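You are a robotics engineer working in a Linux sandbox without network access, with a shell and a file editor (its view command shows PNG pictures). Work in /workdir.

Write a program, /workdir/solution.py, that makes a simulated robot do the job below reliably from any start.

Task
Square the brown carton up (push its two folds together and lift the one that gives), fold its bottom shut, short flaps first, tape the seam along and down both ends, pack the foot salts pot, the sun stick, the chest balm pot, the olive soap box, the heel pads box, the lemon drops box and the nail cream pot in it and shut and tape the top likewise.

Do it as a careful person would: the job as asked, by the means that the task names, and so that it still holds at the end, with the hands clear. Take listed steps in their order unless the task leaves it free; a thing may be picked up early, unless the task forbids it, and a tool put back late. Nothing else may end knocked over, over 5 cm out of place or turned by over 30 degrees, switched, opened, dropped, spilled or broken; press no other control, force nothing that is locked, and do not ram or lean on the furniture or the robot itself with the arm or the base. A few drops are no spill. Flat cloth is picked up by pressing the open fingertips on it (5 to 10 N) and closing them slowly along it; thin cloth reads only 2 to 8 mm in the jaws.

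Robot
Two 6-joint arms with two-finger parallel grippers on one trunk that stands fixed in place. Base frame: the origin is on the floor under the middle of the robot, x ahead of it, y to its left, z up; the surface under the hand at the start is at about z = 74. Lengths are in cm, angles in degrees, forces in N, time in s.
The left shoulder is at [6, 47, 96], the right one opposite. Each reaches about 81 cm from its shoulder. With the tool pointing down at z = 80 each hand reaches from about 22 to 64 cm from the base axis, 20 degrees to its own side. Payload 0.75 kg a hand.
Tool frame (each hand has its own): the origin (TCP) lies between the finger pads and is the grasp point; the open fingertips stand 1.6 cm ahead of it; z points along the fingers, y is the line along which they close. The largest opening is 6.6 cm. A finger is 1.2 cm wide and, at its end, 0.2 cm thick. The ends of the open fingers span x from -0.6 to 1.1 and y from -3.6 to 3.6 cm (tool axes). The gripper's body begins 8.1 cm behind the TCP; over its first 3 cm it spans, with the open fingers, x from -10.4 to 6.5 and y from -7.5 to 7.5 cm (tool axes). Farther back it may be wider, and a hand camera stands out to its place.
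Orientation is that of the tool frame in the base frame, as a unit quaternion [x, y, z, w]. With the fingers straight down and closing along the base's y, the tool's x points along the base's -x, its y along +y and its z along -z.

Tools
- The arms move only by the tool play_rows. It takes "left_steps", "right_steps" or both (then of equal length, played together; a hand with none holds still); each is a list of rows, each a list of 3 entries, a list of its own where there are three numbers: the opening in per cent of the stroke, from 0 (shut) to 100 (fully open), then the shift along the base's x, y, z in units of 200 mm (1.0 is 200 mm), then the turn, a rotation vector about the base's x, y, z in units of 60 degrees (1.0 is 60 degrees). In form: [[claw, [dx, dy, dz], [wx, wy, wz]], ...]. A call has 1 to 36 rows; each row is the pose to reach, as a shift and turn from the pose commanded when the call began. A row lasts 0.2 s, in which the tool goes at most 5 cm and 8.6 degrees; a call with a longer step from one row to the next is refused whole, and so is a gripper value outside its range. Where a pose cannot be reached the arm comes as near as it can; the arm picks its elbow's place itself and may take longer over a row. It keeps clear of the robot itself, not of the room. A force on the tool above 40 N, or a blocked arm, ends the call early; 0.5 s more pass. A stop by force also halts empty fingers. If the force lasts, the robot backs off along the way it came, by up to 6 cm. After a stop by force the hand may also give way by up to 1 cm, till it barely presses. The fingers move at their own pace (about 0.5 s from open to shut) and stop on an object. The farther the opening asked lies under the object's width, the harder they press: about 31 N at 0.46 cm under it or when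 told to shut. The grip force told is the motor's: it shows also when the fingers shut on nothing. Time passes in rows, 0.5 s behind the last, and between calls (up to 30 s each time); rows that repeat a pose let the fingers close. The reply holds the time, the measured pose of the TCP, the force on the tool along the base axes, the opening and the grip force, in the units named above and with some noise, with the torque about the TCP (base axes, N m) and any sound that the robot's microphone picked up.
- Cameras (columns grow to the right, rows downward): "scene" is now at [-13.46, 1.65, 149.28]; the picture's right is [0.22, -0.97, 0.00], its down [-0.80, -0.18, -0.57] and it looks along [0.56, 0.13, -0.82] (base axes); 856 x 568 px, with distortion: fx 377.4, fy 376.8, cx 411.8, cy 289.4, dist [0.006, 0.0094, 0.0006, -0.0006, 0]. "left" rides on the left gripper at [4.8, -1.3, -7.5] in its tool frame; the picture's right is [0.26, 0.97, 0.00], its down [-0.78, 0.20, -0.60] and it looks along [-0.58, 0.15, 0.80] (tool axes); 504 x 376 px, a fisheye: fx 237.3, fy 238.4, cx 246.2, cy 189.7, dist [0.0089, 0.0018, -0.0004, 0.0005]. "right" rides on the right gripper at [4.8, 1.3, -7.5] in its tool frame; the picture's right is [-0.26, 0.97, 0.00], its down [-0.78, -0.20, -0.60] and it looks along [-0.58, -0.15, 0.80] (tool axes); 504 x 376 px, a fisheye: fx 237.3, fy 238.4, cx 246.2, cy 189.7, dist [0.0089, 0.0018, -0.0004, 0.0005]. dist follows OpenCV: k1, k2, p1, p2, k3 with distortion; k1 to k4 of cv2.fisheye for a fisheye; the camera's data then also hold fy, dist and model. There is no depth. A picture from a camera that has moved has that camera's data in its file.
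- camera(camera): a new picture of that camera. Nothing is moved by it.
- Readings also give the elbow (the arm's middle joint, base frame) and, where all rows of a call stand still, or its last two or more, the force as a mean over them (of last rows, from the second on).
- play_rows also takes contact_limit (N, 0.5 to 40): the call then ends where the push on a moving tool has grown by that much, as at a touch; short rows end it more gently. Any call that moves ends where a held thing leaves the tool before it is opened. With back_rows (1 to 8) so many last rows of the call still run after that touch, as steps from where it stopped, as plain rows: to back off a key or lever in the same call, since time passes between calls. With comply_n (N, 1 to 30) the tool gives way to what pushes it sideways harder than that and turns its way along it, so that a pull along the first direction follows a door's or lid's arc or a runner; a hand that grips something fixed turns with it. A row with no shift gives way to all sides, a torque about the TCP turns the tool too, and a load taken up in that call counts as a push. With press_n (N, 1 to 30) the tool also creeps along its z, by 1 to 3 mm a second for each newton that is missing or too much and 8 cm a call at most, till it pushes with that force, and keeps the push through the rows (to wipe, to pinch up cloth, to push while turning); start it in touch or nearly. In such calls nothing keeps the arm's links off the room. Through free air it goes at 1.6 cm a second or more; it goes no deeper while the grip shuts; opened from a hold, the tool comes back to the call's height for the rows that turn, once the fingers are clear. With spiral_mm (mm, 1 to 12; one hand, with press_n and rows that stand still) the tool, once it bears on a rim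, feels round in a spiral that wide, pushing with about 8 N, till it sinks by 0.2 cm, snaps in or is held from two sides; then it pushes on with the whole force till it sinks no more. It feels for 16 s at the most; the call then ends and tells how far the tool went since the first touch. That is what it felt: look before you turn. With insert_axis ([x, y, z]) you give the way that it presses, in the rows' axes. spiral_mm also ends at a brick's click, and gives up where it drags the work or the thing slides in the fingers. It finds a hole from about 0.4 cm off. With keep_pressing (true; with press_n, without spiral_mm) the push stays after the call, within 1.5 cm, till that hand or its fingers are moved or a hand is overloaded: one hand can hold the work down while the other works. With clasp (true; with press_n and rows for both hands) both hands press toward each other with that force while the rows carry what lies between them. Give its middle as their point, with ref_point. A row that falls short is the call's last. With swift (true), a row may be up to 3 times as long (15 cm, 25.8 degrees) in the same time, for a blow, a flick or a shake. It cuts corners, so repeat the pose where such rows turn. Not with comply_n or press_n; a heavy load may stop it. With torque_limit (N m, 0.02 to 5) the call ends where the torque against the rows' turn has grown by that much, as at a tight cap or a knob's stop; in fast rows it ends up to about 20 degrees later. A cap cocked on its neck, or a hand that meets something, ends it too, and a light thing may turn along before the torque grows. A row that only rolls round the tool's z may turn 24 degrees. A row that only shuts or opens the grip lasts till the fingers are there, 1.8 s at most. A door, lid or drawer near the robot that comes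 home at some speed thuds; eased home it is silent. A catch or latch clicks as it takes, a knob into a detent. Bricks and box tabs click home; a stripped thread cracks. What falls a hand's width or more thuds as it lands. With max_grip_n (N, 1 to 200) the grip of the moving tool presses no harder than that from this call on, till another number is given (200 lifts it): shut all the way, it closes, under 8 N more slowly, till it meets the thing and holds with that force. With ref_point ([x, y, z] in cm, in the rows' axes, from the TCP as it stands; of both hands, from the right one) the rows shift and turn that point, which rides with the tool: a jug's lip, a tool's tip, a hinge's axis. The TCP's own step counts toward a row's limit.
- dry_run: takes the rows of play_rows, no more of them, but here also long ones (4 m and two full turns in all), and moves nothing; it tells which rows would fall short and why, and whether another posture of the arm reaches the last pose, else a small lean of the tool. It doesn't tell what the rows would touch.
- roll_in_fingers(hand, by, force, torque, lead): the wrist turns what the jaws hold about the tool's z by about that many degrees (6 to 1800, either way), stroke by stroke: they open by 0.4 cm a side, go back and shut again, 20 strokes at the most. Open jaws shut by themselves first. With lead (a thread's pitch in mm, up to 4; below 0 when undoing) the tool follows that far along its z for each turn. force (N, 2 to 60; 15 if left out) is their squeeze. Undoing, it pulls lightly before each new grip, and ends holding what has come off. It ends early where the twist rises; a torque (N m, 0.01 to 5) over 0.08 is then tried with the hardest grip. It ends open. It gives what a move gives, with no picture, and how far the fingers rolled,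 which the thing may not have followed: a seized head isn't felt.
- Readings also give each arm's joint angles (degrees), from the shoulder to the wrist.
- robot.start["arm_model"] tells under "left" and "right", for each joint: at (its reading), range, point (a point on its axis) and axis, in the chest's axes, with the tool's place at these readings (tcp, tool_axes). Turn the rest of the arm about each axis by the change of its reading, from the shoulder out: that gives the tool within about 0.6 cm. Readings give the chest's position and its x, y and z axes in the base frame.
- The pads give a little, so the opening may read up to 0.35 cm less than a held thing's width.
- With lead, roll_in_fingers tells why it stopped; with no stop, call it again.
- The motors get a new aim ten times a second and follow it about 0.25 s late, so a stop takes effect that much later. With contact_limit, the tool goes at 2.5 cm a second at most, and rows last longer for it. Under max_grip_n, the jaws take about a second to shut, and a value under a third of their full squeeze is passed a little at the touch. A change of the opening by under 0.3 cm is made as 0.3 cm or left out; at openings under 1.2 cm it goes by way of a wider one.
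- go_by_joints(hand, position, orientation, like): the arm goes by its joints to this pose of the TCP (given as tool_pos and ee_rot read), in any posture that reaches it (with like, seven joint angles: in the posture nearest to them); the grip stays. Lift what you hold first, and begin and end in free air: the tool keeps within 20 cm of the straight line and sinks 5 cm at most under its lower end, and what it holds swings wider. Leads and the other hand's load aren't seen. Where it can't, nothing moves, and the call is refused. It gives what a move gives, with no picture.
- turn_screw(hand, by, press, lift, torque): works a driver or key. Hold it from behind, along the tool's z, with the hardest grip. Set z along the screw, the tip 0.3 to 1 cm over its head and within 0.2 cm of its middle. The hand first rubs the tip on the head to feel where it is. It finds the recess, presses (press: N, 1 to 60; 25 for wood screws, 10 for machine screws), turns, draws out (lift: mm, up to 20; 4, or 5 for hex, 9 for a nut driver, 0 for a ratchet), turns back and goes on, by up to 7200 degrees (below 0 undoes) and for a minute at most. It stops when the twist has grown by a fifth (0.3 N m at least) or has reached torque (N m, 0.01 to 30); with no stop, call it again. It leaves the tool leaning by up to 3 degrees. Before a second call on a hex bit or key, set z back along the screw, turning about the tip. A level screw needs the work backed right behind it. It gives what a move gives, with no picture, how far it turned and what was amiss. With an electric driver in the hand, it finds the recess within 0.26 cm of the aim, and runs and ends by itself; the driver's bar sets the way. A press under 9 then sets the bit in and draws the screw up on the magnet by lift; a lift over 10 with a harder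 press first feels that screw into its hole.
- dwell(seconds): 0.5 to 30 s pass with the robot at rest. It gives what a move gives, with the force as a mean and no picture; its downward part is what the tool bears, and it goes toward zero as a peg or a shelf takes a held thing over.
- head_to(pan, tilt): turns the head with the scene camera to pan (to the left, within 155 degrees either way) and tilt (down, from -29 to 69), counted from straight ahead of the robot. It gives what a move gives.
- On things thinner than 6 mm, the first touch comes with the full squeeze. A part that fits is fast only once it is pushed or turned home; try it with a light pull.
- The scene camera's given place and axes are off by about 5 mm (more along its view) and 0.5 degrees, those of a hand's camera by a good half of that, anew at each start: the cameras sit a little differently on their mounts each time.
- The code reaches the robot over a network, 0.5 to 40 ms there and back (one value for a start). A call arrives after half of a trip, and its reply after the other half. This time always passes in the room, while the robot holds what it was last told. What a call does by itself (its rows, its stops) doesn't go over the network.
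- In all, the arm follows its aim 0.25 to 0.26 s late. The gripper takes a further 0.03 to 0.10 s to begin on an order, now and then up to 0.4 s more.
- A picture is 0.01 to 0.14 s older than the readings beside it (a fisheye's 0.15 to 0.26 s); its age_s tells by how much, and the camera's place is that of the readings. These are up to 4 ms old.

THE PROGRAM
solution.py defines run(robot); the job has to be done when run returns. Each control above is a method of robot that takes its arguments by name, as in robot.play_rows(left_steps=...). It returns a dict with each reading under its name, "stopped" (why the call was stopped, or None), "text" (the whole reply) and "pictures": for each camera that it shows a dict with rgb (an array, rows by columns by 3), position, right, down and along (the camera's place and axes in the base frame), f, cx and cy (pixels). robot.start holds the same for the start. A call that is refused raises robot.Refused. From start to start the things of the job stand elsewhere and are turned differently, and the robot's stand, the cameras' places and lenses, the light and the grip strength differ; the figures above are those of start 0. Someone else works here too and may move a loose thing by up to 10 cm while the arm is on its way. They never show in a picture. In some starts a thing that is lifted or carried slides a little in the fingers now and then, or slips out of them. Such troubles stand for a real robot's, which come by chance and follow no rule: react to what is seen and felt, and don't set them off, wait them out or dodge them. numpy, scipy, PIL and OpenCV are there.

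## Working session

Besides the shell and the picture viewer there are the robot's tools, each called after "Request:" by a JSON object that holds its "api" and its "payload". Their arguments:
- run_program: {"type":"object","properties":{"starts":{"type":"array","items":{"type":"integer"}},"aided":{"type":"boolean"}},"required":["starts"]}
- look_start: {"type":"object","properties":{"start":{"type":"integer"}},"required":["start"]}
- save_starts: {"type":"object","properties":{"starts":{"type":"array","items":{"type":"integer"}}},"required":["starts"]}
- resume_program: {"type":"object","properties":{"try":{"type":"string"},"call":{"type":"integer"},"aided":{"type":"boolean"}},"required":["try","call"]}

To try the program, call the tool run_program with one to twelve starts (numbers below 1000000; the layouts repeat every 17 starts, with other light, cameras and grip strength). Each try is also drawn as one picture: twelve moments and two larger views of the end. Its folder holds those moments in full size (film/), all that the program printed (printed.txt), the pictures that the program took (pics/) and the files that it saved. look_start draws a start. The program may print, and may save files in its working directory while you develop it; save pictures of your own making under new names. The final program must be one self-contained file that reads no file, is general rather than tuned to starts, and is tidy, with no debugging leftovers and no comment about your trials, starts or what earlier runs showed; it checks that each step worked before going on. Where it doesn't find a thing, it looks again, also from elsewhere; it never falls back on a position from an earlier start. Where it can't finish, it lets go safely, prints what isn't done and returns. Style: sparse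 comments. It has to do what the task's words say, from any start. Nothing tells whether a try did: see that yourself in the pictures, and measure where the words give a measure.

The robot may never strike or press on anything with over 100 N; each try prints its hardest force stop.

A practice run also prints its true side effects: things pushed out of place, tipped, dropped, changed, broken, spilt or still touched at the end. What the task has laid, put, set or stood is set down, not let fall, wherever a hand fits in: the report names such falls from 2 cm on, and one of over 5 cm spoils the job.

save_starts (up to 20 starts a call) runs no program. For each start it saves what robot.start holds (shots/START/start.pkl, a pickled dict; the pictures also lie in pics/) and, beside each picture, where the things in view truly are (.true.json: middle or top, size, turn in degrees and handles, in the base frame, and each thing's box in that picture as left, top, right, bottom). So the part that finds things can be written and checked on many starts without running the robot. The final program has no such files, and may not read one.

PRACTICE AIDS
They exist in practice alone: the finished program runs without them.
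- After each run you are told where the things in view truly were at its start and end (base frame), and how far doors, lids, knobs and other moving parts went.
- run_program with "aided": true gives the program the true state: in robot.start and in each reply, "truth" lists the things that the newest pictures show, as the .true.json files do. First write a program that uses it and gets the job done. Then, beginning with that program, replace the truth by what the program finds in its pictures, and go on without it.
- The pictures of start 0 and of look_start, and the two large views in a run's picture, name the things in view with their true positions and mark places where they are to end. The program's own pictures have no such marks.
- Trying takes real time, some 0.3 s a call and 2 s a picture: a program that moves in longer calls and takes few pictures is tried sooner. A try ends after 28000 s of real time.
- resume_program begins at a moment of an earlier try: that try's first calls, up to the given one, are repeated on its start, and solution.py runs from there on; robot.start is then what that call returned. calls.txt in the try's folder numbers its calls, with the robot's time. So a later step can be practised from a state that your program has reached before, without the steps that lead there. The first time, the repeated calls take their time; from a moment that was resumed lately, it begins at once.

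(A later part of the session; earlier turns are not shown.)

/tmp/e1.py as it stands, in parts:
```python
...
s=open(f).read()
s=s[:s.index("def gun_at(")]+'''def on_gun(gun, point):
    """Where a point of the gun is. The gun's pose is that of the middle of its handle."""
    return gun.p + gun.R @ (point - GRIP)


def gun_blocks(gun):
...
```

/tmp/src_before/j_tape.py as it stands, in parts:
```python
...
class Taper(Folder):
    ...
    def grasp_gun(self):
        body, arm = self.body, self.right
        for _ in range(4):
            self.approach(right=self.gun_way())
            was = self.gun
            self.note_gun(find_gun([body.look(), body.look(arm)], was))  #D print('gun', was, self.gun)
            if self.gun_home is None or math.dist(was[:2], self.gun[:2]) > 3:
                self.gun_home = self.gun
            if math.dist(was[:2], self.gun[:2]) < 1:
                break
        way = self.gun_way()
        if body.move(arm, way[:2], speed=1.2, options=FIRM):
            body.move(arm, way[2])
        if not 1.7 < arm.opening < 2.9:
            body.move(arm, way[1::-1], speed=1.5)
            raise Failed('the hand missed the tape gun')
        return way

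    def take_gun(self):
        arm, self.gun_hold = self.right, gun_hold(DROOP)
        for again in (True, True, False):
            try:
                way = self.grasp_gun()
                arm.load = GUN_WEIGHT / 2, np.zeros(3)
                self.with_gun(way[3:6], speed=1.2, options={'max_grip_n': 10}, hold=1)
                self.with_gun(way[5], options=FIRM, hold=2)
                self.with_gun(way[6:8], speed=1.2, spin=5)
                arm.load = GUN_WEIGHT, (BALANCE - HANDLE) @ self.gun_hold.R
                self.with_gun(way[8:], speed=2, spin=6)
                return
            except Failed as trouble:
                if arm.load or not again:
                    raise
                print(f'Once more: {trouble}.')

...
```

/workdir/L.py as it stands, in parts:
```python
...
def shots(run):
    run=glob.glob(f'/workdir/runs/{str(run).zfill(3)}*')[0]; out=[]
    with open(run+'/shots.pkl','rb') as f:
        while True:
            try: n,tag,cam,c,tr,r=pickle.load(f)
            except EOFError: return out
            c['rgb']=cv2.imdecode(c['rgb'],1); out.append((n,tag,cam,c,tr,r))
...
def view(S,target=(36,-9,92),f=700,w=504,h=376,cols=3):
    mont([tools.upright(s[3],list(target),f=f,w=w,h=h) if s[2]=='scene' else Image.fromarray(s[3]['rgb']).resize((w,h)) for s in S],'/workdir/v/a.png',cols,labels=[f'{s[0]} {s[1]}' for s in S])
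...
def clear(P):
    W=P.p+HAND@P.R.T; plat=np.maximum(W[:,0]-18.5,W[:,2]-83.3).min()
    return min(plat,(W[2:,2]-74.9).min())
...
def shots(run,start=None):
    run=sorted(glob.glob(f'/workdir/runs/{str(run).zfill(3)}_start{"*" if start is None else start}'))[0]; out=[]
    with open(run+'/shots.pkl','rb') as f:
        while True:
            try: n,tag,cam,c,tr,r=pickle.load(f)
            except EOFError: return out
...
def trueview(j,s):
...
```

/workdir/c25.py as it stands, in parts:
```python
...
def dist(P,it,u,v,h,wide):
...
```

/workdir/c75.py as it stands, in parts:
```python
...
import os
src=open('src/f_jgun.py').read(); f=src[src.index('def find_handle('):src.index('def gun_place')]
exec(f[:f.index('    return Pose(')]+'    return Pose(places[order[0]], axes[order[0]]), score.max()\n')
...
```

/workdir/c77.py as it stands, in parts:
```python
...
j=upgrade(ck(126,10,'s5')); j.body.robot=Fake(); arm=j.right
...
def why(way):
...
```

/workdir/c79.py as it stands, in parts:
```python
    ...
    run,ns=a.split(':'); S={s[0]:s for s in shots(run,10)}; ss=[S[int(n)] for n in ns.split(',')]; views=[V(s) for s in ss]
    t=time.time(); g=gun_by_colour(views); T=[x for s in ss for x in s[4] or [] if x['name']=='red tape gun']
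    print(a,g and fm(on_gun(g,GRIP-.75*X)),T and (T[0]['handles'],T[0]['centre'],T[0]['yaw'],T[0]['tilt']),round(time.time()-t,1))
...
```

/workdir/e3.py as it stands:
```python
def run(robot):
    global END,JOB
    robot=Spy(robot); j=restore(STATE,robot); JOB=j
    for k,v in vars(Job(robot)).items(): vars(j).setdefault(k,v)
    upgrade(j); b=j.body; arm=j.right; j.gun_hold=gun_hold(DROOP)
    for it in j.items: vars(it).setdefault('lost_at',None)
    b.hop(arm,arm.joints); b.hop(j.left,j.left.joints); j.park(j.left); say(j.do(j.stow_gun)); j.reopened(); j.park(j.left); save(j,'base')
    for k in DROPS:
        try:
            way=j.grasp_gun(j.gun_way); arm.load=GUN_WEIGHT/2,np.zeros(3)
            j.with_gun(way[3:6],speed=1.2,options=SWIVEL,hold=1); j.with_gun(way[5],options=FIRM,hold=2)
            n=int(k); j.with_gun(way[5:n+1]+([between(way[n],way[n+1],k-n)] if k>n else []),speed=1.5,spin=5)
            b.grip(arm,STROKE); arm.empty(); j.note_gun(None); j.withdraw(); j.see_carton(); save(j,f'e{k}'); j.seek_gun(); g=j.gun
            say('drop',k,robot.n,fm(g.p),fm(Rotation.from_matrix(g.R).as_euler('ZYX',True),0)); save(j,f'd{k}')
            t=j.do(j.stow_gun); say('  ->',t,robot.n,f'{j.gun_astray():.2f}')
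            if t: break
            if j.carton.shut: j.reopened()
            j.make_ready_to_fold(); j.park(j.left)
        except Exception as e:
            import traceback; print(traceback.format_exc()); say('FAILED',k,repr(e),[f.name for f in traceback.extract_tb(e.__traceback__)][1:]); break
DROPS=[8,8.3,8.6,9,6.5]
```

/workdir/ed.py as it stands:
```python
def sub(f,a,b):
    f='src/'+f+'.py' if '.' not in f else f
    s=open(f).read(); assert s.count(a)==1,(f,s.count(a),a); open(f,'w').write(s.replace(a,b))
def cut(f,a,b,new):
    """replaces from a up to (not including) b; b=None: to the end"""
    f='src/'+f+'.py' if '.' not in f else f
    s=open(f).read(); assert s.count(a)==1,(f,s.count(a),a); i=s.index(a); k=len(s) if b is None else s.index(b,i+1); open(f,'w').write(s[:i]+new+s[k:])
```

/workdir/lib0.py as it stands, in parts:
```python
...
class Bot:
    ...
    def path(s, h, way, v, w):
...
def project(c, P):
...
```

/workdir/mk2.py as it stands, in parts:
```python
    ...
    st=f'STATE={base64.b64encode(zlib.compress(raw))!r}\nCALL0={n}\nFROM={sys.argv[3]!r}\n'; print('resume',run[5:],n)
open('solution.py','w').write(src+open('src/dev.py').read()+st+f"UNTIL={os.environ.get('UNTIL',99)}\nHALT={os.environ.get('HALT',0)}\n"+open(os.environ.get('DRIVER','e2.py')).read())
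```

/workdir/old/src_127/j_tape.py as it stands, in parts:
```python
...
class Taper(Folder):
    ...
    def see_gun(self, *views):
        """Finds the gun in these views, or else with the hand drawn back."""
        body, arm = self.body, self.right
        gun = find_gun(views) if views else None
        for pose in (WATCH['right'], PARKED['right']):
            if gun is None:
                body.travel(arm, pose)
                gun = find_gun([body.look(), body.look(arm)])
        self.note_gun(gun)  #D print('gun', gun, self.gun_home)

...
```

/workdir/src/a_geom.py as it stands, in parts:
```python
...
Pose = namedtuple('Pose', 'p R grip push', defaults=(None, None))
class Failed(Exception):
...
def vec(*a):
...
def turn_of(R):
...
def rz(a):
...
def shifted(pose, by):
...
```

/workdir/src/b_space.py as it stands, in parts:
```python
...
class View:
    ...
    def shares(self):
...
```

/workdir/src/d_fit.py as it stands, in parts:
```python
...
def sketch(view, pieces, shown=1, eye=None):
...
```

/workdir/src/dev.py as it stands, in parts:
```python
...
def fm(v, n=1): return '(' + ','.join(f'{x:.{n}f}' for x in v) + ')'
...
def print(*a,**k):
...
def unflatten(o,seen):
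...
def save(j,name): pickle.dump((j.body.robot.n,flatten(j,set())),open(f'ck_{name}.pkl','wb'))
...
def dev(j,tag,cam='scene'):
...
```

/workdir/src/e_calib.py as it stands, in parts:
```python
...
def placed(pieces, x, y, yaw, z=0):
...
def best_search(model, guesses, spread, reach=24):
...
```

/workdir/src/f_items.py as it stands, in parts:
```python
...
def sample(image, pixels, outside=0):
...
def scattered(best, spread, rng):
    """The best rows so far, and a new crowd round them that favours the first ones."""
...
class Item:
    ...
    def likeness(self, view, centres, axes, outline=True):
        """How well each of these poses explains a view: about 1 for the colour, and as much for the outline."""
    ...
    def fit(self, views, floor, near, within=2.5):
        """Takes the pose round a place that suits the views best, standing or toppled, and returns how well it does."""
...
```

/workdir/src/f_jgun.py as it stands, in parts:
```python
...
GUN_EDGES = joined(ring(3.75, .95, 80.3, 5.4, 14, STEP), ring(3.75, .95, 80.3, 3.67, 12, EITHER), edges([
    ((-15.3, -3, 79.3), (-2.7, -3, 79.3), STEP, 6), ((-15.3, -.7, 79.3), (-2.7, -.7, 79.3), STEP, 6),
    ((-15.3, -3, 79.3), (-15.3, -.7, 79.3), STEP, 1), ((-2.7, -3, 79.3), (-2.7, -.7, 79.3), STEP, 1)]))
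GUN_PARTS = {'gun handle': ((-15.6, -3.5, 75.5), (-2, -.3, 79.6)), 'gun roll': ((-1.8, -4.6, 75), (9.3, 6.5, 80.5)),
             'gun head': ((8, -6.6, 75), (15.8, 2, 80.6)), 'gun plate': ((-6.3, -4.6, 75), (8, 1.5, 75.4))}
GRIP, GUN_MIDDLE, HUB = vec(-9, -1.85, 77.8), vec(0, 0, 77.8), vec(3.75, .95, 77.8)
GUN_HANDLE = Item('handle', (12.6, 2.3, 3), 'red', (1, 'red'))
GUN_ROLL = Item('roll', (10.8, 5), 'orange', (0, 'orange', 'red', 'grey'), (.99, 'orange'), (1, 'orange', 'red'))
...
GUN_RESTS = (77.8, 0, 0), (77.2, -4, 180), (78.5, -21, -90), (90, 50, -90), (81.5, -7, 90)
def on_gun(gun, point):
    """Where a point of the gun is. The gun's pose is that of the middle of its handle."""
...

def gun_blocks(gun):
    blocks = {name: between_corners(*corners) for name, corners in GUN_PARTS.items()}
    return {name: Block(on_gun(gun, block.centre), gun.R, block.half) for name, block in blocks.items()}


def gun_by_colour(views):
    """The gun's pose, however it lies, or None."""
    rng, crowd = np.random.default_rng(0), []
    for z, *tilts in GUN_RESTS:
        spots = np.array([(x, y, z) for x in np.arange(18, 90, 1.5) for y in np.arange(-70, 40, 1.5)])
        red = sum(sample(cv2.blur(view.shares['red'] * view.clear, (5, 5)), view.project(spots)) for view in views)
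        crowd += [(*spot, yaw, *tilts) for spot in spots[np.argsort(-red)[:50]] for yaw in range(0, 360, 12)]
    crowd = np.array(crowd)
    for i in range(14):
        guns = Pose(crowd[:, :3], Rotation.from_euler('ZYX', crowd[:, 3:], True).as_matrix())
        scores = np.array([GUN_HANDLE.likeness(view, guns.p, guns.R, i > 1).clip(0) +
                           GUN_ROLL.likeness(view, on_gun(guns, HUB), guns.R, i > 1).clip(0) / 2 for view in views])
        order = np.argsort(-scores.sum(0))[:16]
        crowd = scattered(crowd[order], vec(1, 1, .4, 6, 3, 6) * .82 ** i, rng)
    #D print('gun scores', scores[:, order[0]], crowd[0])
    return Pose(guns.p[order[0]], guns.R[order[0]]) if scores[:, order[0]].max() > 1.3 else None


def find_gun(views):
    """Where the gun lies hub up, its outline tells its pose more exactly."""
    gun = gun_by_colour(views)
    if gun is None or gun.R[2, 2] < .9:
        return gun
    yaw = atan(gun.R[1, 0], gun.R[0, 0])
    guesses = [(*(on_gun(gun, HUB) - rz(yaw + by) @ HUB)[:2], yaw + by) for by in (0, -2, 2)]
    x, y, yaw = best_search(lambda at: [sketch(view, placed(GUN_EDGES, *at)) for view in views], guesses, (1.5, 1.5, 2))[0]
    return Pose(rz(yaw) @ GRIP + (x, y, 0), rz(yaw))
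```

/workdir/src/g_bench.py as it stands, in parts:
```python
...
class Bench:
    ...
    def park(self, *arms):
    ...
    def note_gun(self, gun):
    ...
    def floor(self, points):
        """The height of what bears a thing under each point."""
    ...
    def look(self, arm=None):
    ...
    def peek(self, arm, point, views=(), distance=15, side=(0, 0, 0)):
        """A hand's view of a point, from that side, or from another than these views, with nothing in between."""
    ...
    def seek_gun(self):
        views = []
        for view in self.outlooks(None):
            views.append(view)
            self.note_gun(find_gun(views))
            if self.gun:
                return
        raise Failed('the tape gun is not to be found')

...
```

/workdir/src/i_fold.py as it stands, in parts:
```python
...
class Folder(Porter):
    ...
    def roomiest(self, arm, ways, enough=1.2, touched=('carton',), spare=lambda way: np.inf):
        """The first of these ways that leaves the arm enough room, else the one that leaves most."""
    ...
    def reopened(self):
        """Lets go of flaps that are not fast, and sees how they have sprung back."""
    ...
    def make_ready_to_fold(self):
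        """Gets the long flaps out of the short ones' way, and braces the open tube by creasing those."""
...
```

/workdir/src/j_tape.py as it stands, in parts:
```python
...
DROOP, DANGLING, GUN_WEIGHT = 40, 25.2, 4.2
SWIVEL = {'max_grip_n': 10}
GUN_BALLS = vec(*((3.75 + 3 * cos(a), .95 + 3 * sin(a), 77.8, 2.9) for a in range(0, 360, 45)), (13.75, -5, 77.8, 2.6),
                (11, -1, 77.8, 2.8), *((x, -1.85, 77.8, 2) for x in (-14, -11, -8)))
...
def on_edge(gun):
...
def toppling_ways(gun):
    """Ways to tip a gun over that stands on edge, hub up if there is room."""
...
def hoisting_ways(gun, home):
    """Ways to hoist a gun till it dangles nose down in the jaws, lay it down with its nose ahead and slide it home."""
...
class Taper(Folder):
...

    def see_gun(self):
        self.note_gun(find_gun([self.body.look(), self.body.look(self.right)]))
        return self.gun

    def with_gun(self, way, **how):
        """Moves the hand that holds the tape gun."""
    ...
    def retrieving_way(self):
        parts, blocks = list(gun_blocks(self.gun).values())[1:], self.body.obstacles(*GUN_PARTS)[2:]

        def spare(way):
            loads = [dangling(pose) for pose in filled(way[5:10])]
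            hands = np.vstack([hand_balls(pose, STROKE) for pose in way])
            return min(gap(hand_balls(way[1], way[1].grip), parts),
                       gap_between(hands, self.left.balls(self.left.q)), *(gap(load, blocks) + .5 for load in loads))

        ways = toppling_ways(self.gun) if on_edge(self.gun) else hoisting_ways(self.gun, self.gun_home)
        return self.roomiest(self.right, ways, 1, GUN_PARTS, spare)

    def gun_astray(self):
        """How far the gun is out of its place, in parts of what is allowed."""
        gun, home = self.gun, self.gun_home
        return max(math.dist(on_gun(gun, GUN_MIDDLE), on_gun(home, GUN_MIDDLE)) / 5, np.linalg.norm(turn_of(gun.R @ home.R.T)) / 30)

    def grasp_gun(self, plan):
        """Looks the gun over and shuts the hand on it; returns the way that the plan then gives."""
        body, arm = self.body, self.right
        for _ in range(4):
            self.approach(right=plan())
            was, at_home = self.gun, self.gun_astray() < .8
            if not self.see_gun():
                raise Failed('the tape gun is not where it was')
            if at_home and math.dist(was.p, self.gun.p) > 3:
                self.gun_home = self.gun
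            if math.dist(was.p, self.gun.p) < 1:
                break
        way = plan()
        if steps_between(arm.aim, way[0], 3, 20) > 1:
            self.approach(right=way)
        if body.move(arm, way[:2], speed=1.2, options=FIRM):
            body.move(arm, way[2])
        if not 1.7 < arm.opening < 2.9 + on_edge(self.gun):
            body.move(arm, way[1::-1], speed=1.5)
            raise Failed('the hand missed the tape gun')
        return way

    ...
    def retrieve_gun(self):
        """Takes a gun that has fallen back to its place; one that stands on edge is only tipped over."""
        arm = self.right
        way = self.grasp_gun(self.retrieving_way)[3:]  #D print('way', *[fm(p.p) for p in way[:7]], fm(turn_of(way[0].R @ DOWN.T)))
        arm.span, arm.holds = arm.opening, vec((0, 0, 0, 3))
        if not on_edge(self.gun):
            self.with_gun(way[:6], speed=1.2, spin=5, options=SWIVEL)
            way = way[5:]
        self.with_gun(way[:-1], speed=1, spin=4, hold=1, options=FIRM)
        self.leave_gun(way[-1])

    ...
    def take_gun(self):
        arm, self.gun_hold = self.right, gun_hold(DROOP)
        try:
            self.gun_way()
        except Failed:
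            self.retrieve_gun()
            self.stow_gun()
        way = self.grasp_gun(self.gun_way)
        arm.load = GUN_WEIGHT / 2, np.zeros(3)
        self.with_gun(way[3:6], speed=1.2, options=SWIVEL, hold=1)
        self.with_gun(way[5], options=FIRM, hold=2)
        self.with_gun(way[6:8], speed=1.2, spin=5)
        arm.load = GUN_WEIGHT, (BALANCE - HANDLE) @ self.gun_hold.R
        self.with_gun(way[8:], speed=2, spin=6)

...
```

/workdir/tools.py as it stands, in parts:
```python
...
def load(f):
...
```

Request:
{"api": "resume_program", "payload": {"try": "131_start10", "call": 461, "aided": true}}

```text
start 10: the program ran to its end; ended at 911 s after 131 calls; force stops 0; side effects: none; picture: runs/135_start10/film.png
truly, at the start (base frame, cm): foot salts pot middle [70.1, 21.8, 77.7], turned 72.0 degrees; brown carton inside top [36.7, 8.5, 82.7], turned -89.0 degrees; sun stick middle [51.7, -22.4, 78.8], turned -165.0 degrees; chest balm pot middle [47.2, 36.0, 77.0], turned 31.0 degrees; olive soap box middle [34.9, 35.7, 78.6], turned -119.0 degrees; heel pads box middle [61.7, -5.1, 76.3], turned -89.0 degrees; lemon drops box middle [29.6, -26.9, 77.9], turned 7.0 degrees; nail cream pot middle [39.9, 23.8, 77.4], turned -113.0 degrees; brown carton back bottom flap middle [32.6, -6.6, 76.0], turned to 0.0 degrees (shut 90.0, open 0.0); brown carton back wall middle [41.5, -6.4, 76.0], turned to 178.0 degrees (shut 90.0, open 0.0); packing board middle [41.3, 1.1, 74.4], turned -89.0 degrees; brown carton front bottom flap middle [32.2, 8.4, 75.1], turned to 0.0 degrees (shut 90.0, open 0.0); brown carton back top flap middle [50.4, -6.2, 76.0], turned to 0.0 degrees (shut 90.0, open 0.0); brown carton left bottom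 flap middle [32.5, 11.9, 75.7], turned to 0.0 degrees (shut 90.0, open 0.0); brown carton left wall middle [41.0, 12.1, 75.7], turned to 2.0 degrees (shut 90.0, open 0.0); brown carton front top flap middle [50.0, 8.8, 75.1], turned to 0.0 degrees (shut 90.0, open 0.0)
truly, at the end (base frame, cm): brown carton middle [26.9, -7.5, 87.5], turned -33.0 degrees; foot salts pot middle [53.7, 43.3, 78.6], turned 135.0 degrees; sun stick middle [41.4, -50.4, 77.9], turned -165.0 degrees; chest balm pot middle [45.7, 43.3, 77.0], turned 121.0 degrees; olive soap box middle [29.6, 35.1, 78.6], turned -1.0 degrees; heel pads box middle [49.1, -50.0, 77.5], turned 92.0 degrees; lemon drops box middle [33.5, -50.4, 77.0], turned 180.0 degrees; nail cream pot middle [31.1, 43.1, 77.4], turned 8.0 degrees; brown carton front bottom flap middle [28.5, -5.0, 95.0], turned to 52.1 degrees (shut 90.0, open 0.0); brown carton right bottom flap middle [37.3, -5.1, 92.4], turned to 87.2 degrees (shut 90.0, open 0.0); brown carton back bottom flap middle [33.6, 2.9, 95.0], turned to 51.7 degrees (shut 90.0, open 0.0); brown carton right wall middle [40.5, -7.1, 87.5], turned to 89.8 degrees (shut 90.0, open 0.0); red tape gun middle [49.7, -18.2, 77.6], turned -88.0 degrees; brown carton back wall middle [35.3, 5.4, 87.5], turned to 90.2 degrees (shut 90.0, open 0.0); brown carton left bottom flap middle [24.9, 2.9, 92.4], turned to 87.2 degrees (shut 90.0, open 0.0); brown carton left wall middle [21.7, 5.0, 87.5], turned to 89.8 degrees (shut 90.0, open 0.0)
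truly, parts that move: brown carton back bottom flap turns from 90 (shut) to 0 (open) degrees: 0 at the start, 0 to 51.9 on the way, 51.7 at the end; brown carton back wall turns from 90 (shut) to 0 (open) degrees: 178 at the start, 90.1 to 178 on the way, 90.2 at the end; brown carton front bottom flap turns from 90 (shut) to 0 (open) degrees: 0 at the start, 0 to 52.1 on the way, 52.1 at the end; brown carton back top flap turns from 90 (shut) to 0 (open) degrees: 0 at the start, -0.1 to 0.1 on the way, 0.1 at the end; brown carton left bottom flap turns from 90 (shut) to 0 (open) degrees: 0 at the start, 0 to 87.2 on the way, 87.2 at the end; brown carton left wall turns from 90 (shut) to 0 (open) degrees: 2 at the start, 2 to 89.9 on the way, 89.8 at the end; brown carton front top flap turns from 90 (shut) to 0 (open) degrees: 0 at the start, 0 to 1.1 on the way, 0.5 at the end; brown carton right bottom flap turns from 90 (shut) to 0 (open) degrees: 87.1 at the start, 87.1 to 87.2 on the way, 87.2 at the end
None
drop 8 539 (52.0,-9.2,76.6) (-88,-7,-168)
Once more: the right arm has no room at the gun handle.
Once more: the right arm has no room at the gun handle.
Once more: the right arm has no room at the gun handle.
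  -> the right arm has no room at the gun handle 592 5.86
```

```bash
cd /workdir && cat runs/135_start10/log.txt | cut -c1-170 | tail -n +8
```

```text
way (41.4,-39.1,87.5) (45.7,-39.2,96.7) (51.7,-39.5,100.1) (51.7,-39.5,109.0) (53.2,-39.6,109.0) (54.8,-39.8,109.0) (54.8,-39.8,99.5) (0.0,0.0,-2.5)
gun scores [2.56 2.52] [ 36.   -39.09  77.48  -1.39  -2.03  -2.88]
496 gun (35.9,-39.0,77.8) (-2,0,0) astray 0.06 true [34.2, -39.3, 77.8] [43.6, -37.9, 77.8] -2.0 0
503 seen (35.0,-13.8,42.2,0.5,52.2,-13.2,53.1,88.9) 112 | a=90 bb=52 fb=52 lb=87 rb=87 C[28.3, -19.2, 87.5] y-48.0 t90
gun scores [2.74 1.52] [ 36.36 -38.9   77.56  -1.63   2.62   7.71]
510 gun (35.6,-38.9,77.8) (-2,0,0) astray 0.03 true [34.2, -39.3, 77.8] [43.6, -37.9, 77.8] -2.0 0
531 seen (37.9,-4.5,57.0,3.4,52.3,88.4,45.9,89.2) 80 | a=90 bb=52 fb=52 lb=87 rb=87 C[26.9, -7.5, 87.5] y-33.0 t90
gun scores [0.88] [ 55.48 -33.99  78.38 100.76   1.22 -21.65]
gun scores [0.75 1.53] [ 51.96  -9.18  76.63 271.93  -6.69 191.85]
539 gun (52.0,-9.2,76.6) (-88,-7,-168) astray 5.86
554 seen (31.9,-0.7,57.8,0.7,52.4,92.4,47.9,87.2) 103 | a=90 bb=52 fb=52 lb=87 rb=87 C[26.9, -7.5, 87.5] y-33.0 t90
Once more: the right arm has no room at the gun handle.
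569 seen (32.0,-0.7,57.6,0.7,52.3,89.6,47.6,88.6) 104 | a=90 bb=52 fb=52 lb=87 rb=87 C[26.9, -7.5, 87.5] y-33.0 t90
Once more: the right arm has no room at the gun handle.
584 seen (32.0,-0.8,57.8,0.5,52.3,86.5,47.9,88.3) 105 | a=90 bb=52 fb=52 lb=87 rb=87 C[26.9, -7.5, 87.5] y-33.0 t90
Once more: the right arm has no room at the gun handle.
```

```bash
cd /workdir && head -8 runs/135_start10/log.txt | cut -c1-170; sed -i 's/^j=upgrade.*/import sys; j=upgrade(ck(int(sys.argv[1]),10,sys.argv[2])); j.body.robot=Fake(); arm=j.right; j.left.q=j.left.posture(PARKED["left"],j.left.q)/; /^for p,e in/,$d' c77.py && cat >> c77.py <<'EOF'
g=j.gun
W=list(toppling_ways(g) if on_edge(g) else hoisting_ways(g,j.gun_home))
r=sorted([why(w) for w in W[::1 if on_edge(g) else 5]],reverse=True)
print([(round(float(a),1),b) for a,b in r[:6]])
EOF
ls runs/135_start10; python c77.py 135 c584
```

```text
gun scores [1.65 2.4 ] [ 27.74 -31.65  77.54 335.95  -2.24  -3.22]
471 gun (27.5,-31.4,77.8) (-25,0,0) astray 1.84 true [25.9, -31.4, 77.8] [35.1, -33.7, 77.8] -24.0 0
way (29.0,-32.1,87.5) (33.0,-34.0,96.7) (38.4,-36.5,100.1) (38.4,-36.5,109.0) (46.6,-38.1,109.0) (54.8,-39.8,109.0) (54.8,-39.8,99.5) (0.0,0.0,-24.8)
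gun scores [2.23 2.41] [ 40.1  -39.18  77.4   -1.4   -2.32  -3.74]
481 gun (39.8,-39.0,77.8) (-2,0,0) astray 0.83 true [38.1, -39.4, 77.8] [47.5, -38.0, 77.8] -2.0 0
gun scores [2.58 2.3 ] [ 39.83 -39.06  77.83  -1.54  -1.59  -2.89]
487 gun (39.7,-39.0,77.8) (-2,0,0) astray 0.83 true [38.1, -39.4, 77.8] [47.5, -38.0, 77.8] -2.0 0
way (41.4,-39.1,87.5) (45.7,-39.2,96.7) (51.7,-39.5,100.1) (51.7,-39.5,109.0) (53.2,-39.6,109.0) (54.8,-39.8,109.0) (54.8,-39.8,99.5) (0.0,0.0,-2.5)
calls.txt
ck_base.pkl
ck_c503.pkl
ck_c531.pkl
ck_c554.pkl
ck_c569.pkl
ck_c584.pkl
ck_d8.pkl
ck_e8.pkl
film
film.png
forces.pkl
log.txt
pics
printed.txt
shots.pkl
solution.py
[(0.0, 'board@-4/52'), (0.0, 'board@-4/50'), (0.0, 'board@-4/51'), (-2.1, 'roll'), (-2.7, 'roll'), (-2.7, 'roll')]
```

```bash
cd /workdir && python - <<'EOF'
from ed import *
f='src/j_tape.py'
sub(f,"""        ways = toppling_ways(self.gun) if on_edge(self.gun) else hoisting_ways(self.gun, self.gun_home)
        return self.roomiest(self.right, ways, 1, GUN_PARTS, spare)""","""        gun = shifted(self.gun, max(0, self.floor(self.gun.p) + 2.4 - self.gun.p[2]) * Z)
        ways = toppling_ways(gun) if on_edge(gun) else hoisting_ways(gun, self.gun_home)
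        return self.roomiest(self.right, ways, .7, GUN_PARTS, spare)""")
sub(f,"self.with_gun(way[:6], speed=1.2, spin=5, options=SWIVEL)","self.with_gun(way[:6], speed=1.2, spin=5, options={'max_grip_n': 20})")
sub(f,"options=SWIVEL, hold=1","options={'max_grip_n': 10}, hold=1")
sub(f,"\nSWIVEL = {'max_grip_n': 10}","")
sub('e3.py',"j.reopened(); j.park(j.left); save(j,'base')","j.make_ready_to_fold(); j.park(j.left); save(j,'base')")
sub('e3.py',"DROPS=[8,8.3","DROPS=[8.3")
EOF
DRIVER=e3.py python mk2.py 135 10 c554
```

```text
resume 135_start10 554
```

Request:
{"api": "resume_program", "payload": {"try": "135_start10", "call": 554, "aided": true}}

```text
start 10: the program crashed; ended at 965 s after 69 calls; force stops 3, the hardest at 48 N; side effects: none; picture: runs/136_start10/film.png
truly, at the start (base frame, cm): foot salts pot middle [70.1, 21.8, 77.7], turned 72.0 degrees; brown carton inside top [36.7, 8.5, 82.7], turned -89.0 degrees; sun stick middle [51.7, -22.4, 78.8], turned -165.0 degrees; chest balm pot middle [47.2, 36.0, 77.0], turned 31.0 degrees; olive soap box middle [34.9, 35.7, 78.6], turned -119.0 degrees; heel pads box middle [61.7, -5.1, 76.3], turned -89.0 degrees; lemon drops box middle [29.6, -26.9, 77.9], turned 7.0 degrees; nail cream pot middle [39.9, 23.8, 77.4], turned -113.0 degrees; brown carton back bottom flap middle [32.6, -6.6, 76.0], turned to 0.0 degrees (shut 90.0, open 0.0); brown carton back wall middle [41.5, -6.4, 76.0], turned to 178.0 degrees (shut 90.0, open 0.0); packing board middle [41.3, 1.1, 74.4], turned -89.0 degrees; brown carton front bottom flap middle [32.2, 8.4, 75.1], turned to 0.0 degrees (shut 90.0, open 0.0); brown carton back top flap middle [50.4, -6.2, 76.0], turned to 0.0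 degrees (shut 90.0, open 0.0); brown carton left bottom flap middle [32.5, 11.9, 75.7], turned to 0.0 degrees (shut 90.0, open 0.0); brown carton left wall middle [41.0, 12.1, 75.7], turned to 2.0 degrees (shut 90.0, open 0.0); brown carton front top flap middle [50.0, 8.8, 75.1], turned to 0.0 degrees (shut 90.0, open 0.0)
truly, at the end (base frame, cm): brown carton middle [24.8, -13.2, 87.1], turned -89.0 degrees; foot salts pot middle [53.8, 43.3, 78.6], turned 136.0 degrees; brown carton inside top [32.3, -13.1, 91.8], turned -89.0 degrees; sun stick middle [41.4, -50.4, 77.9], turned -165.0 degrees; chest balm pot middle [45.9, 43.2, 77.0], turned 122.0 degrees; olive soap box middle [29.8, 35.0, 78.6], turned 0.0 degrees; heel pads box middle [49.1, -50.0, 77.5], turned 92.0 degrees; lemon drops box middle [33.5, -50.4, 77.0], turned 180.0 degrees; nail cream pot middle [31.2, 43.0, 77.4], turned 9.0 degrees; brown carton right bottom flap middle [32.5, -20.5, 92.2], turned to 87.0 degrees (shut 90.0, open 0.0); brown carton right wall middle [32.7, -24.3, 87.3], turned to 89.9 degrees (shut 90.0, open 0.0); brown carton back bottom flap middle [37.0, -13.0, 94.9], turned to 51.2 degrees (shut 90.0, open 0.0); brown carton front bottom flap middle [27.6, -13.2, 94.7], turned to 51.3 degrees (shut 90.0, open 0.0); brown carton left wall middle [32.3, -1.9, 87.3], turned to 89.9 degrees (shut 90.0, open 0.0); brown carton left bottom flap middle [32.2, -5.7, 92.2], turned to 87.0 degrees (shut 90.0, open 0.0); red tape gun middle [43.4, -37.8, 77.8], turned -1.0 degrees
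truly, parts that move: brown carton back bottom flap turns from 90 (shut) to 0 (open) degrees: 0 at the start, 0 to 54.2 on the way, 51.2 at the end; brown carton back wall turns from 90 (shut) to 0 (open) degrees: 178 at the start, 90.1 to 178 on the way, 90.1 at the end; brown carton front bottom flap turns from 90 (shut) to 0 (open) degrees: 0 at the start, 0 to 52 on the way, 51.3 at the end; brown carton back top flap turns from 90 (shut) to 0 (open) degrees: 0 at the start, -3.2 to 3.7 on the way, 0.4 at the end; brown carton left bottom flap turns from 90 (shut) to 0 (open) degrees: 0 at the start, 0 to 87.1 on the way, 87 at the end; brown carton left wall turns from 90 (shut) to 0 (open) degrees: 2 at the start, 2 to 89.9 on the way, 89.9 at the end; brown carton front top flap turns from 90 (shut) to 0 (open) degrees: 0 at the start, -1.7 to 1.1 on the way, -1.6 at the end; brown carton right bottom flap turns from 90 (shut) to 0 (open) degrees: 87.1 at the start, 87 to 88.8 on the way, 87 at the end
STOP 570 stopped in row 3 (right hand): the arm was blocked (hand on something outside); the comman
STOP 574 stopped in row 3 (right hand): the force on the tool passed its limit at 42 N (the reading
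STOP 580 stopped in row 1 (right hand): the force on the tool passed its limit at 48 N (the reading
None
Traceback (most recent call last):
  File "solution.py", line 2727, in run
    b.hop(arm,arm.joints); b.hop(j.left,j.left.joints); j.park(j.left); say(j.do(j.stow_gun)); j.make_ready_to_fold(); j.park(j.left); save(j,'base')
                                                                                               ~~~~~~~~~~~~~~~~~~~~^^
  File "solution.py", line 2049, in make_ready_to_fold
    self.put_in_place(roughly=True)
    ~~~~~~~~~~~~~~~~~^^^^^^^^^^^^^^
  File "solution.py", line 2478, in put_in_place
    self.clasp_and_move([goal])
    ~~~~~~~~~~~~~~~~~~~^^^^^^^^
  File "solution.py", line 2432, in clasp_and_move
    raise Failed('the arms have no room to move the carton')
<run_path>.Failed: the arms have no room to move the carton
```

```bash
cd /workdir && cat runs/136_start10/log.txt | cut -c1-170
```

```text
gun scores [3.32 0.  ] [ 31.58 -38.74  78.05  -1.22  -1.47 -10.68]
563 gun (31.3,-38.7,77.8) (-2,0,0) astray 0.87
gun scores [0.2  1.67] [ 33.86 -39.14  76.55  -0.33  -9.71 166.85]
569 gun (33.9,-39.1,76.5) (-0,-10,167) astray 5.57 true [29.8, -39.1, 77.8] [39.2, -37.6, 77.8] -2.0 0
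STOP 570 stopped in row 3 (right hand): the arm was blocked (hand on something outside); the commanded pose is now the measured one
STOP 574 stopped in row 3 (right hand): the force on the tool passed its limit at 42 N (the readings are from after the stop); the commanded pose is now the me
gun scores [0.72 1.48] [ 32.56 -39.09  77.65 358.75   2.06 180.37]
576 gun (32.6,-39.1,77.7) (-1,2,-180) astray 5.99 true [30.7, -39.3, 77.8] [40.1, -37.7, 77.8] -1.0 0
STOP 580 stopped in row 1 (right hand): the force on the tool passed its limit at 48 N (the readings are from after the stop); the commanded pose is now the me
gun scores [0.72 1.52] [ 32.6  -39.12  77.55 178.66  -5.6  180.75]
582 gun (32.6,-39.1,77.6) (179,-6,-179) astray 5.81 true [30.7, -39.2, 77.8] [40.1, -37.7, 77.8] -1.0 0
way (32.6,-39.1,87.5) (32.6,-39.1,96.7) (32.6,-39.1,100.1) (32.6,-39.1,109.0) (43.7,-39.4,109.0) (54.8,-39.8,109.0) (54.8,-39.8,99.5) (0.2,20.0,-1.3)
gun scores [1.14 2.64] [ 35.89 -39.04  77.77  -1.23  -1.86  -3.07]
597 gun (35.7,-39.0,77.8) (-2,0,0) astray 0.04 true [34.0, -39.3, 77.8] [43.4, -37.8, 77.8] -1.0 0
clasped 1.835930133431038
607 clasp l(1.1,0.8,-0.4)o6.6 r(1.1,-1.2,-0.3)o6.6 a=90 lb=87 rb=87 C[22.2, -3.8, 87.1] y-76.0 t88
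609 rolled l(2.3,1.2,0.3)o6.6 r(0.2,-0.6,-0.3)o6.6 a=90 bb=51 lb=87 rb=87 C[25.0, -13.2, 87.6] y-89.0 t89
611 down l(2.2,1.1,0.2)o6.6 r(0.3,-0.9,-0.4)o6.6 a=90 lb=87 rb=87 C[25.0, -13.4, 87.5] y-89.0 t89
613 free l(0.1,0.1,-0.2)o6.6 r(-0.1,-0.1,-0.2)o6.6 a=90 bb=51 fb=51 lb=87 rb=87 C[24.8, -13.2, 87.1] y-89.0 t88
623 seen (33.3,-12.7,1.7,1.3,54.0,97.7,50.5,101.3) 85 | a=90 bb=51 fb=51 lb=87 rb=87 C[24.8, -13.2, 87.1] y-89.0 t88
```

```bash
cd /workdir && python c79.py 136:568,569 136:575,576 136:581,582 136:596,597
```

```text
gun scores [0.2  1.67] [ 33.86 -39.14  76.55  -0.33  -9.71 166.85]
136:568,569 (33.1,-39.1,76.4) ([[29.8, -39.1, 77.8]], [39.2, -37.6, 77.8], -2.0, 0) 0.4
gun scores [0.72 1.48] [ 32.56 -39.09  77.65 358.75   2.06 180.37]
136:575,576 (31.8,-39.1,77.7) ([[30.7, -39.3, 77.8]], [40.1, -37.7, 77.8], -1.0, 0) 0.4
gun scores [0.72 1.52] [ 32.6  -39.12  77.55 178.66  -5.6  180.75]
136:581,582 (33.3,-39.1,77.5) ([[30.7, -39.2, 77.8]], [40.1, -37.7, 77.8], -1.0, 0) 0.4
gun scores [1.14 2.64] [ 35.89 -39.04  77.77  -1.23  -1.86  -3.07]
136:596,597 (35.1,-39.0,77.7) ([[34.0, -39.3, 77.8]], [43.4, -37.8, 77.8], -1.0, 0) 0.4
```

View /workdir/v/a.png

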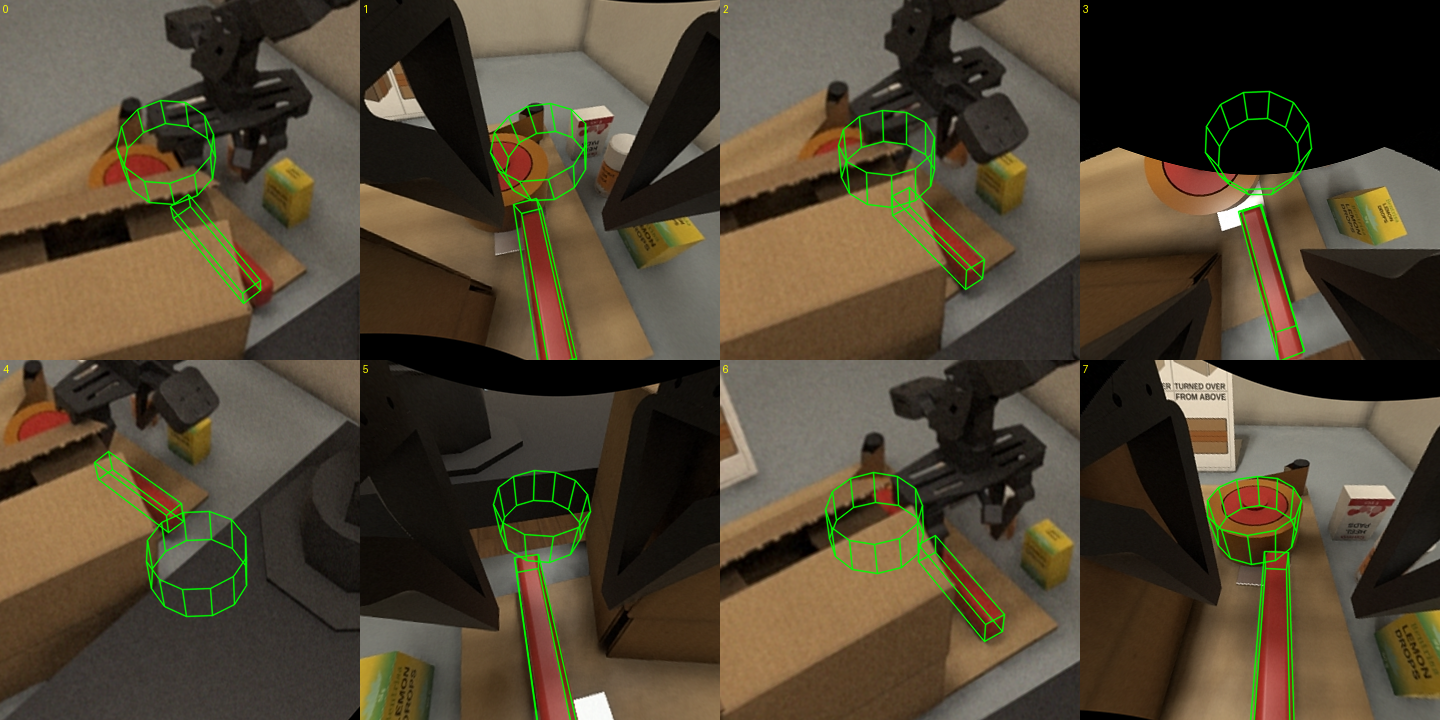

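```bash
cd /workdir && python - <<'EOF'
from ed import *
f='src/f_jgun.py'
cut(f,"def gun_by_colour(","    if gun is None or gun.R",'''def resting_gun(views, expected, height, *tilts):
    """The pose near this way of resting that suits the colours best: its worth, the pose and whether it convinces."""
    rng = np.random.default_rng(0)
    spots = np.array([(x, y, height) for x in np.arange(18, 90, 1.5) for y in np.arange(-70, 40, 1.5)])
    red = sum(sample(cv2.blur(view.shares['red'] * view.clear, (5, 5)), view.project(spots)) for view in views)
    crowd = np.array([(*spot, yaw, *tilts) for spot in spots[np.argsort(-red)[:50]] for yaw in range(0, 360, 12)])
    for i in range(14):
        guns = Pose(crowd[:, :3], Rotation.from_euler('ZYX', crowd[:, 3:], True).as_matrix())
        handle = np.clip([GUN_HANDLE.likeness(view, guns.p, guns.R, i > 1) for view in views], 0, None)
        roll = np.clip([GUN_ROLL.likeness(view, on_gun(guns, HUB), guns.R, i > 1) / 2 for view in views], 0, None)
        worth = (handle + roll).sum(0) + (.15 * (guns.R * expected.R).sum((1, 2)) if expected else 0)
        best, *others = np.argsort(-worth)[:16]
        crowd = scattered(crowd[[best, *others]], vec(1, 1, .4, 6, 3, 6) * .82 ** i, rng)
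    #D print('  ', handle[:, best], roll[:, best], crowd[0])
    convincing = (handle + roll)[:, best].max() > 1.3 and (expected or roll[:, best].max() > .25)
    return worth[best], Pose(guns.p[best], guns.R[best]), convincing


def find_gun(views, expected=None):
    """The gun's pose, however it lies, or None. Where it lies hub up, its outline tells the pose exactly."""
    _, gun, convincing = max((resting_gun(views, expected, *rest) for rest in GUN_RESTS), key=lambda fit: fit[0])
    if not convincing:
        return None
''')
sub(f,"    if gun is None or gun.R[2, 2] < .9:","    if gun.R[2, 2] < .9:")
f='src/j_tape.py'
sub(f,"self.body.look(self.right)]))","self.body.look(self.right)], expected))")
sub(f,"def see_gun(self):","def see_gun(self, expected):")
sub(f,"""            was, at_home = self.gun, self.gun_astray() < .8
            if not self.see_gun():
                raise Failed('the tape gun is not where it was')
            if at_home and math.dist(was.p, self.gun.p) > 3:
                self.gun_home = self.gun
""","""            was = self.gun
            if not self.see_gun(was):
                raise Failed('the tape gun is not where it was')
""")
sub(f,"        self.see_gun()\n","        self.see_gun(None if on_edge(self.gun) else self.gun_home)\n")
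sub('c79.py',"g=gun_by_colour(views)","g=find_gun(views,j.gun_home if os.environ.get('EXP') else None)")
sub('c79.py',"import sys","import sys,os")
EOF
EXP=1 python c79.py 136:568,569 136:575,576 136:581,582; python c79.py 136:568,569 136:581,582 134:505,506 131:516
```

```text
   [0.58 1.17] [0.   0.27] [ 31.68 -39.08  77.83 357.61  -0.76  -7.6 ]
   [0.   1.53] [0.01 0.4 ] [ 33.16 -39.27  75.75  -0.07 -13.03 167.88]
   [0.   1.09] [0. 0.] [ 37.21 -38.37  79.44   1.31 -19.37 -86.71]
   [0.67 0.  ] [0.   0.31] [ 38.33 -31.97  89.42 315.38  44.75 -97.09]
   [0.   0.82] [0. 0.] [ 37.07 -38.35  81.71  -1.79 -11.59  85.36]
136:568,569 (30.7,-38.9,77.8) ([[29.8, -39.1, 77.8]], [39.2, -37.6, 77.8], -2.0, 0) 0.8
   [0.73 1.48] [0. 0.] [ 32.65 -39.1   77.56  -1.19   1.71   0.27]
   [0.7  1.47] [0.06 0.  ] [ 32.64 -39.05  77.43 178.06  -4.56 178.17]
   [0.   0.71] [0. 0.] [ 36.91 -38.46  79.53  11.3  -18.9  -79.8 ]
   [0.78 0.  ] [0. 0.] [ 23.15 -32.65  89.82 283.72  62.57 -76.3 ]
   [0.57 0.  ] [0. 0.] [ 46.   -37.1   81.4  312.96 -16.89  90.72]
136:575,576 (31.4,-39.0,77.8) ([[30.7, -39.3, 77.8]], [40.1, -37.7, 77.8], -1.0, 0) 0.9
   [0.71 1.43] [0. 0.] [ 32.39 -39.16  77.61  -1.55   3.26  -1.79]
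   [0.53 1.46] [0.25 0.  ] [ 33.65 -39.15  77.21 179.55  -6.42 180.39]
   [0.55 0.87] [0. 0.] [ 32.98 -39.27  77.16  -1.98 -11.62 -79.82]
   [0.66 0.  ] [0. 0.] [ 22.82 -32.49  89.99 328.76  40.82 -52.  ]
   [0.48 0.05] [0. 0.] [ 46.54 -37.26  81.08 330.64 -13.94  89.07]
136:581,582 (31.4,-39.0,77.8) ([[30.7, -39.2, 77.8]], [40.1, -37.7, 77.8], -1.0, 0) 0.8
   [0.54 1.16] [0.  0.3] [ 31.83 -39.13  77.72  -1.89  -1.33  -7.58]
   [0.38 1.12] [0.   0.39] [ 32.19 -39.15  77.5    0.49  -8.36 172.52]
   [0.   1.18] [0. 0.] [ 36.95 -38.56  79.74   1.11 -22.16 -94.99]
   [0.7 0. ] [0.   0.41] [  38.31  -31.91   89.38  316.05   44.37 -104.81]
   [0.   0.77] [0. 0.] [ 36.56 -38.14  82.15  -2.46  -8.67  94.62]
136:568,569 (30.7,-38.9,77.8) ([[29.8, -39.1, 77.8]], [39.2, -37.6, 77.8], -2.0, 0) 0.9
   [0.73 1.38] [0. 0.] [ 32.47 -39.15  78.05 178.15   1.66   0.97]
   [0.56 1.53] [0.15 0.  ] [ 32.61 -39.1   77.31 178.94  -6.71 180.46]
   [0.48 0.97] [0. 0.] [  31.09  -39.26   77.14  180.61  -18.84 -100.78]
   [0.61 0.  ] [0. 0.] [  22.85  -33.32   89.15  323.33   39.12 -104.5 ]
   [0. 0.] [0.68 0.  ] [ 51.23 -42.36  81.42  63.96  -7.98 127.5 ]
136:581,582 None ([[30.7, -39.2, 77.8]], [40.1, -37.7, 77.8], -1.0, 0) 0.7
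   [0.   0.64] [0.37 0.29] [ 49.15 -10.9   76.72 258.24   9.69  -2.77]
   [0.  0.7] [0.8  0.64] [ 50.65  -8.62  77.79 281.98  -1.98 200.91]
   [0.   0.83] [0.79 0.53] [  50.45   -8.39   77.68  274.8   -14.57 -123.68]
   [0. 0.] [0.82 0.37] [ 52.19 -27.7   89.    92.56  49.47 -61.65]
   [0.   0.83] [0. 0.] [ 49.24 -14.03  81.35  94.53 -14.3   70.17]
134:505,506 (50.4,-7.7,77.5) ([[49.6, -8.4, 77.0]], [49.8, -17.9, 77.6], -78.0, 176) 0.8
   [1.95] [0.] [ 66.37 -53.61  75.91   8.8    2.36 -32.41]
   [1.76] [0.46] [ 65.32 -53.22  76.81 194.34  -1.45 209.03]
   [1.59] [0.59] [  64.72  -51.76   78.3   176.87  -15.19 -127.05]
   [1.45] [0.6] [ 50.6  -43.26  90.3  287.5   48.43 -85.96]
   [1.83] [0.] [ 60.29 -49.33  81.72 180.14  -9.51  51.72]
131:516 (66.0,-53.0,76.8) ([[49.1, -43.2, 90.8]], [50.8, -47.8, 82.7], -70.0, 90) 0.5
```

```bash
cd /workdir && python - <<'EOF'
from ed import *
f='src/f_jgun.py'
sub(f,"""    convincing = (handle + roll)[:, best].max() > 1.3 and (expected or roll[:, best].max() > .25)
    return worth[best], Pose(guns.p[best], guns.R[best]), convincing
""","""    gun, score = Pose(guns.p[best], guns.R[best]), (handle + roll)[:, best].max()
    if expected and astray(gun, expected) < 1.5:
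        return worth[best], gun, score > .8
    return worth[best], gun, score > 1.3 and roll[:, best].max() > .25
""")
sub(f,"    #D print('  ', handle[:, best], roll[:, best], crowd[0])\n","    #D worth[best] > 1.5 and print('  ', handle[:, best], roll[:, best], fm(crowd[0]))\n")
sub(f,"def gun_blocks(",'''def astray(gun, home):
    """How far the gun is out of that place, in parts of what is allowed."""
    shift = math.dist(on_gun(gun, GUN_MIDDLE), on_gun(home, GUN_MIDDLE))
    return max(shift / 5, np.linalg.norm(turn_of(gun.R @ home.R.T)) / 30)


def gun_blocks(''')
f='src/j_tape.py'
cut(f,"    def gun_astray(","    def grasp_gun(","")
sub(f,"self.gun_astray() < .8","astray(self.gun, self.gun_home) < .8")
sub('g_bench',"""            self.note_gun(find_gun(views))
""","""            gun = find_gun(views)
            if gun and gun.R[2, 2] < 1:
                views.append(self.peek(self.right, on_gun(gun, GUN_MIDDLE), views, 24))
                gun = find_gun(views)
            self.note_gun(gun)
""")
open('src/dev.py','a').write("Job.gun_astray=lambda j: astray(j.gun,j.gun_home) if j.gun and j.gun_home else -1\n")
EOF
cat c75.py
```

```text
from L import *
import os
src=open('src/f_jgun.py').read(); f=src[src.index('def find_handle('):src.index('def gun_place')]
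exec(f[:f.index('    return Pose(')]+'    return Pose(places[order[0]], axes[order[0]]), score.max()\n')
def old(views,near):
    guesses = [near + g for g in itertools.product((0, -6, 6), (0, -6, 6), (0,))]
    return best_search(lambda x: [sketch(v, placed(GUN_EDGES, *x)) for v in views], guesses, (3, 3, 5))[0]
def fit(views,ref):
    t=time.time(); h,s=find_handle(views); t=time.time()-t; o=old(views,ref); P=gun_at(*o); g=gun_place(views,h)
    return f's{s:.2f} {fm(h.p-P.p)}{fm(turn_of(h.R@P.R.T),0)} '+('None' if g is None else 'ok' if np.abs(g-o).max()<.3 else fm(g-o))
if __name__=='__main__':
  for d in sorted(glob.glob('runs/1[0-3]*_start*')):
    C=sorted(glob.glob(d+'/ck_s*.pkl'))
    if not C or not os.path.exists(d+'/shots.pkl'): continue
    j=unflatten(pickle.load(open(C[0],'rb'))[1],{}); run,start=d[5:].split('_start'); S=shots(run,start); out=[]
    def V(s):
        v=trueview(j,s); v.wood=j.body.wood[s[2]]; return v
    out.append(fit([V([s for s in S if s[2]=='scene'][0])],j.gun))
    for a,b in list(zip(S,S[1:])):
        if a[2]=='scene' and b[2]=='right' and b[0]==a[0]+1 and abs(b[5]['right_tool_pos'][2]-87)<2.5 and math.dist(b[5]['right_tool_pos'][:2],j.gun[:2]+(-4.3,-1.85))<4:
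            out.append('G '+fit([V(a),V(b)],j.gun)); break
    for a,b in [(a,b) for a,b in zip(S,S[2:]) if a[2]=='scene' and a[1]=='seen' and b[2]=='right' and b[0]==a[0]+2][-1:]:
        out+=['W '+fit([V(a),V(b)],j.gun)]
    print(d[5:],*out,sep=' | ',flush=True)
```

```bash
cd /workdir && cat > c80.py <<'EOF'
import L
from L import *
import os
last=[]
L.print=lambda *a: last.append(a)
def old(views,near):
    guesses = [near + g for g in itertools.product((0, -6, 6), (0, -6, 6), (0,))]
    x,y,a=best_search(lambda x: [sketch(v, placed(GUN_EDGES, *x)) for v in views], guesses, (3, 3, 5))[0]; return Pose(rz(a)@GRIP+(x,y,0),rz(a))
def fit(views,ref,exp):
    o=old(views,ref); last.clear(); g=find_gun(views,o if exp else None)
    return ('None' if g is None else f'{astray(g,o):.2f}')+' '+' '.join(f'{(a[1]+a[2]).sum():.1f}' for a in last)+(f' h{fm(last[0][1])} r{fm(last[0][2])}' if last else '')
for d in sorted(glob.glob('runs/1[0-2]*_start*')+glob.glob('runs/130*')):
    C=sorted(glob.glob(d+'/ck_s*.pkl'))
    if not C or not os.path.exists(d+'/shots.pkl'): continue
    j=unflatten(pickle.load(open(C[0],'rb'))[1],{}); run,start=d[5:].split('_start'); S=shots(run,start); out=[]
    def V(s):
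        v=trueview(j,s); v.wood=j.body.wood[s[2]]; return v
    if S[0][0]<20: out.append(fit([V(S[0])],j.gun,0))
    for a,b in list(zip(S,S[1:])):
        if a[2]=='scene' and b[2]=='right' and b[0]==a[0]+1 and abs(b[5]['right_tool_pos'][2]-87)<2.5 and math.dist(b[5]['right_tool_pos'][:2],j.gun[:2]+(-4.3,-1.85))<4:
            out.append('G '+fit([V(a),V(b)],j.gun,1)); break
    print(d[5:],*out,sep=' | ',flush=True)
EOF
python c80.py
```

```text
101_start0 | G 0.00 5.0 3.8 3.9 1.8 2.6 h(2.2,1.4) r(1.1,0.2)
103_start3 | G 0.00 5.0 4.0 4.1 2.0 2.9 h(2.4,1.4) r(1.0,0.1)
104_start10 | 0.00 3.5 2.6 3.5 1.9 2.5 h(2.3) r(1.2)
106_start11 | G 0.00 4.9 3.9 4.1 2.0 2.7 h(2.4,1.3) r(1.1,0.1)
108_start14 | G 0.00 5.2 4.1 4.3 1.9 2.9 h(2.4,1.6) r(1.2,0.1)
109_start9 | 0.00 3.9 3.1 3.7 1.9 2.8 h(2.4) r(1.5)
112_start16 | G 0.00 5.2 4.2 4.1 2.0 2.7 h(2.4,1.5) r(1.2,0.1)
116_start25 | G 0.00 4.8 3.7 3.9 1.8 2.6 h(2.2,1.4) r(1.1,0.2)
126_start10 | G 0.00 4.5 3.6 3.7 1.7 2.4 h(2.1,1.4) r(1.0,0.0)
130_start46 | 0.00 3.8 2.9 3.8 1.9 2.7 h(2.4) r(1.4)
```

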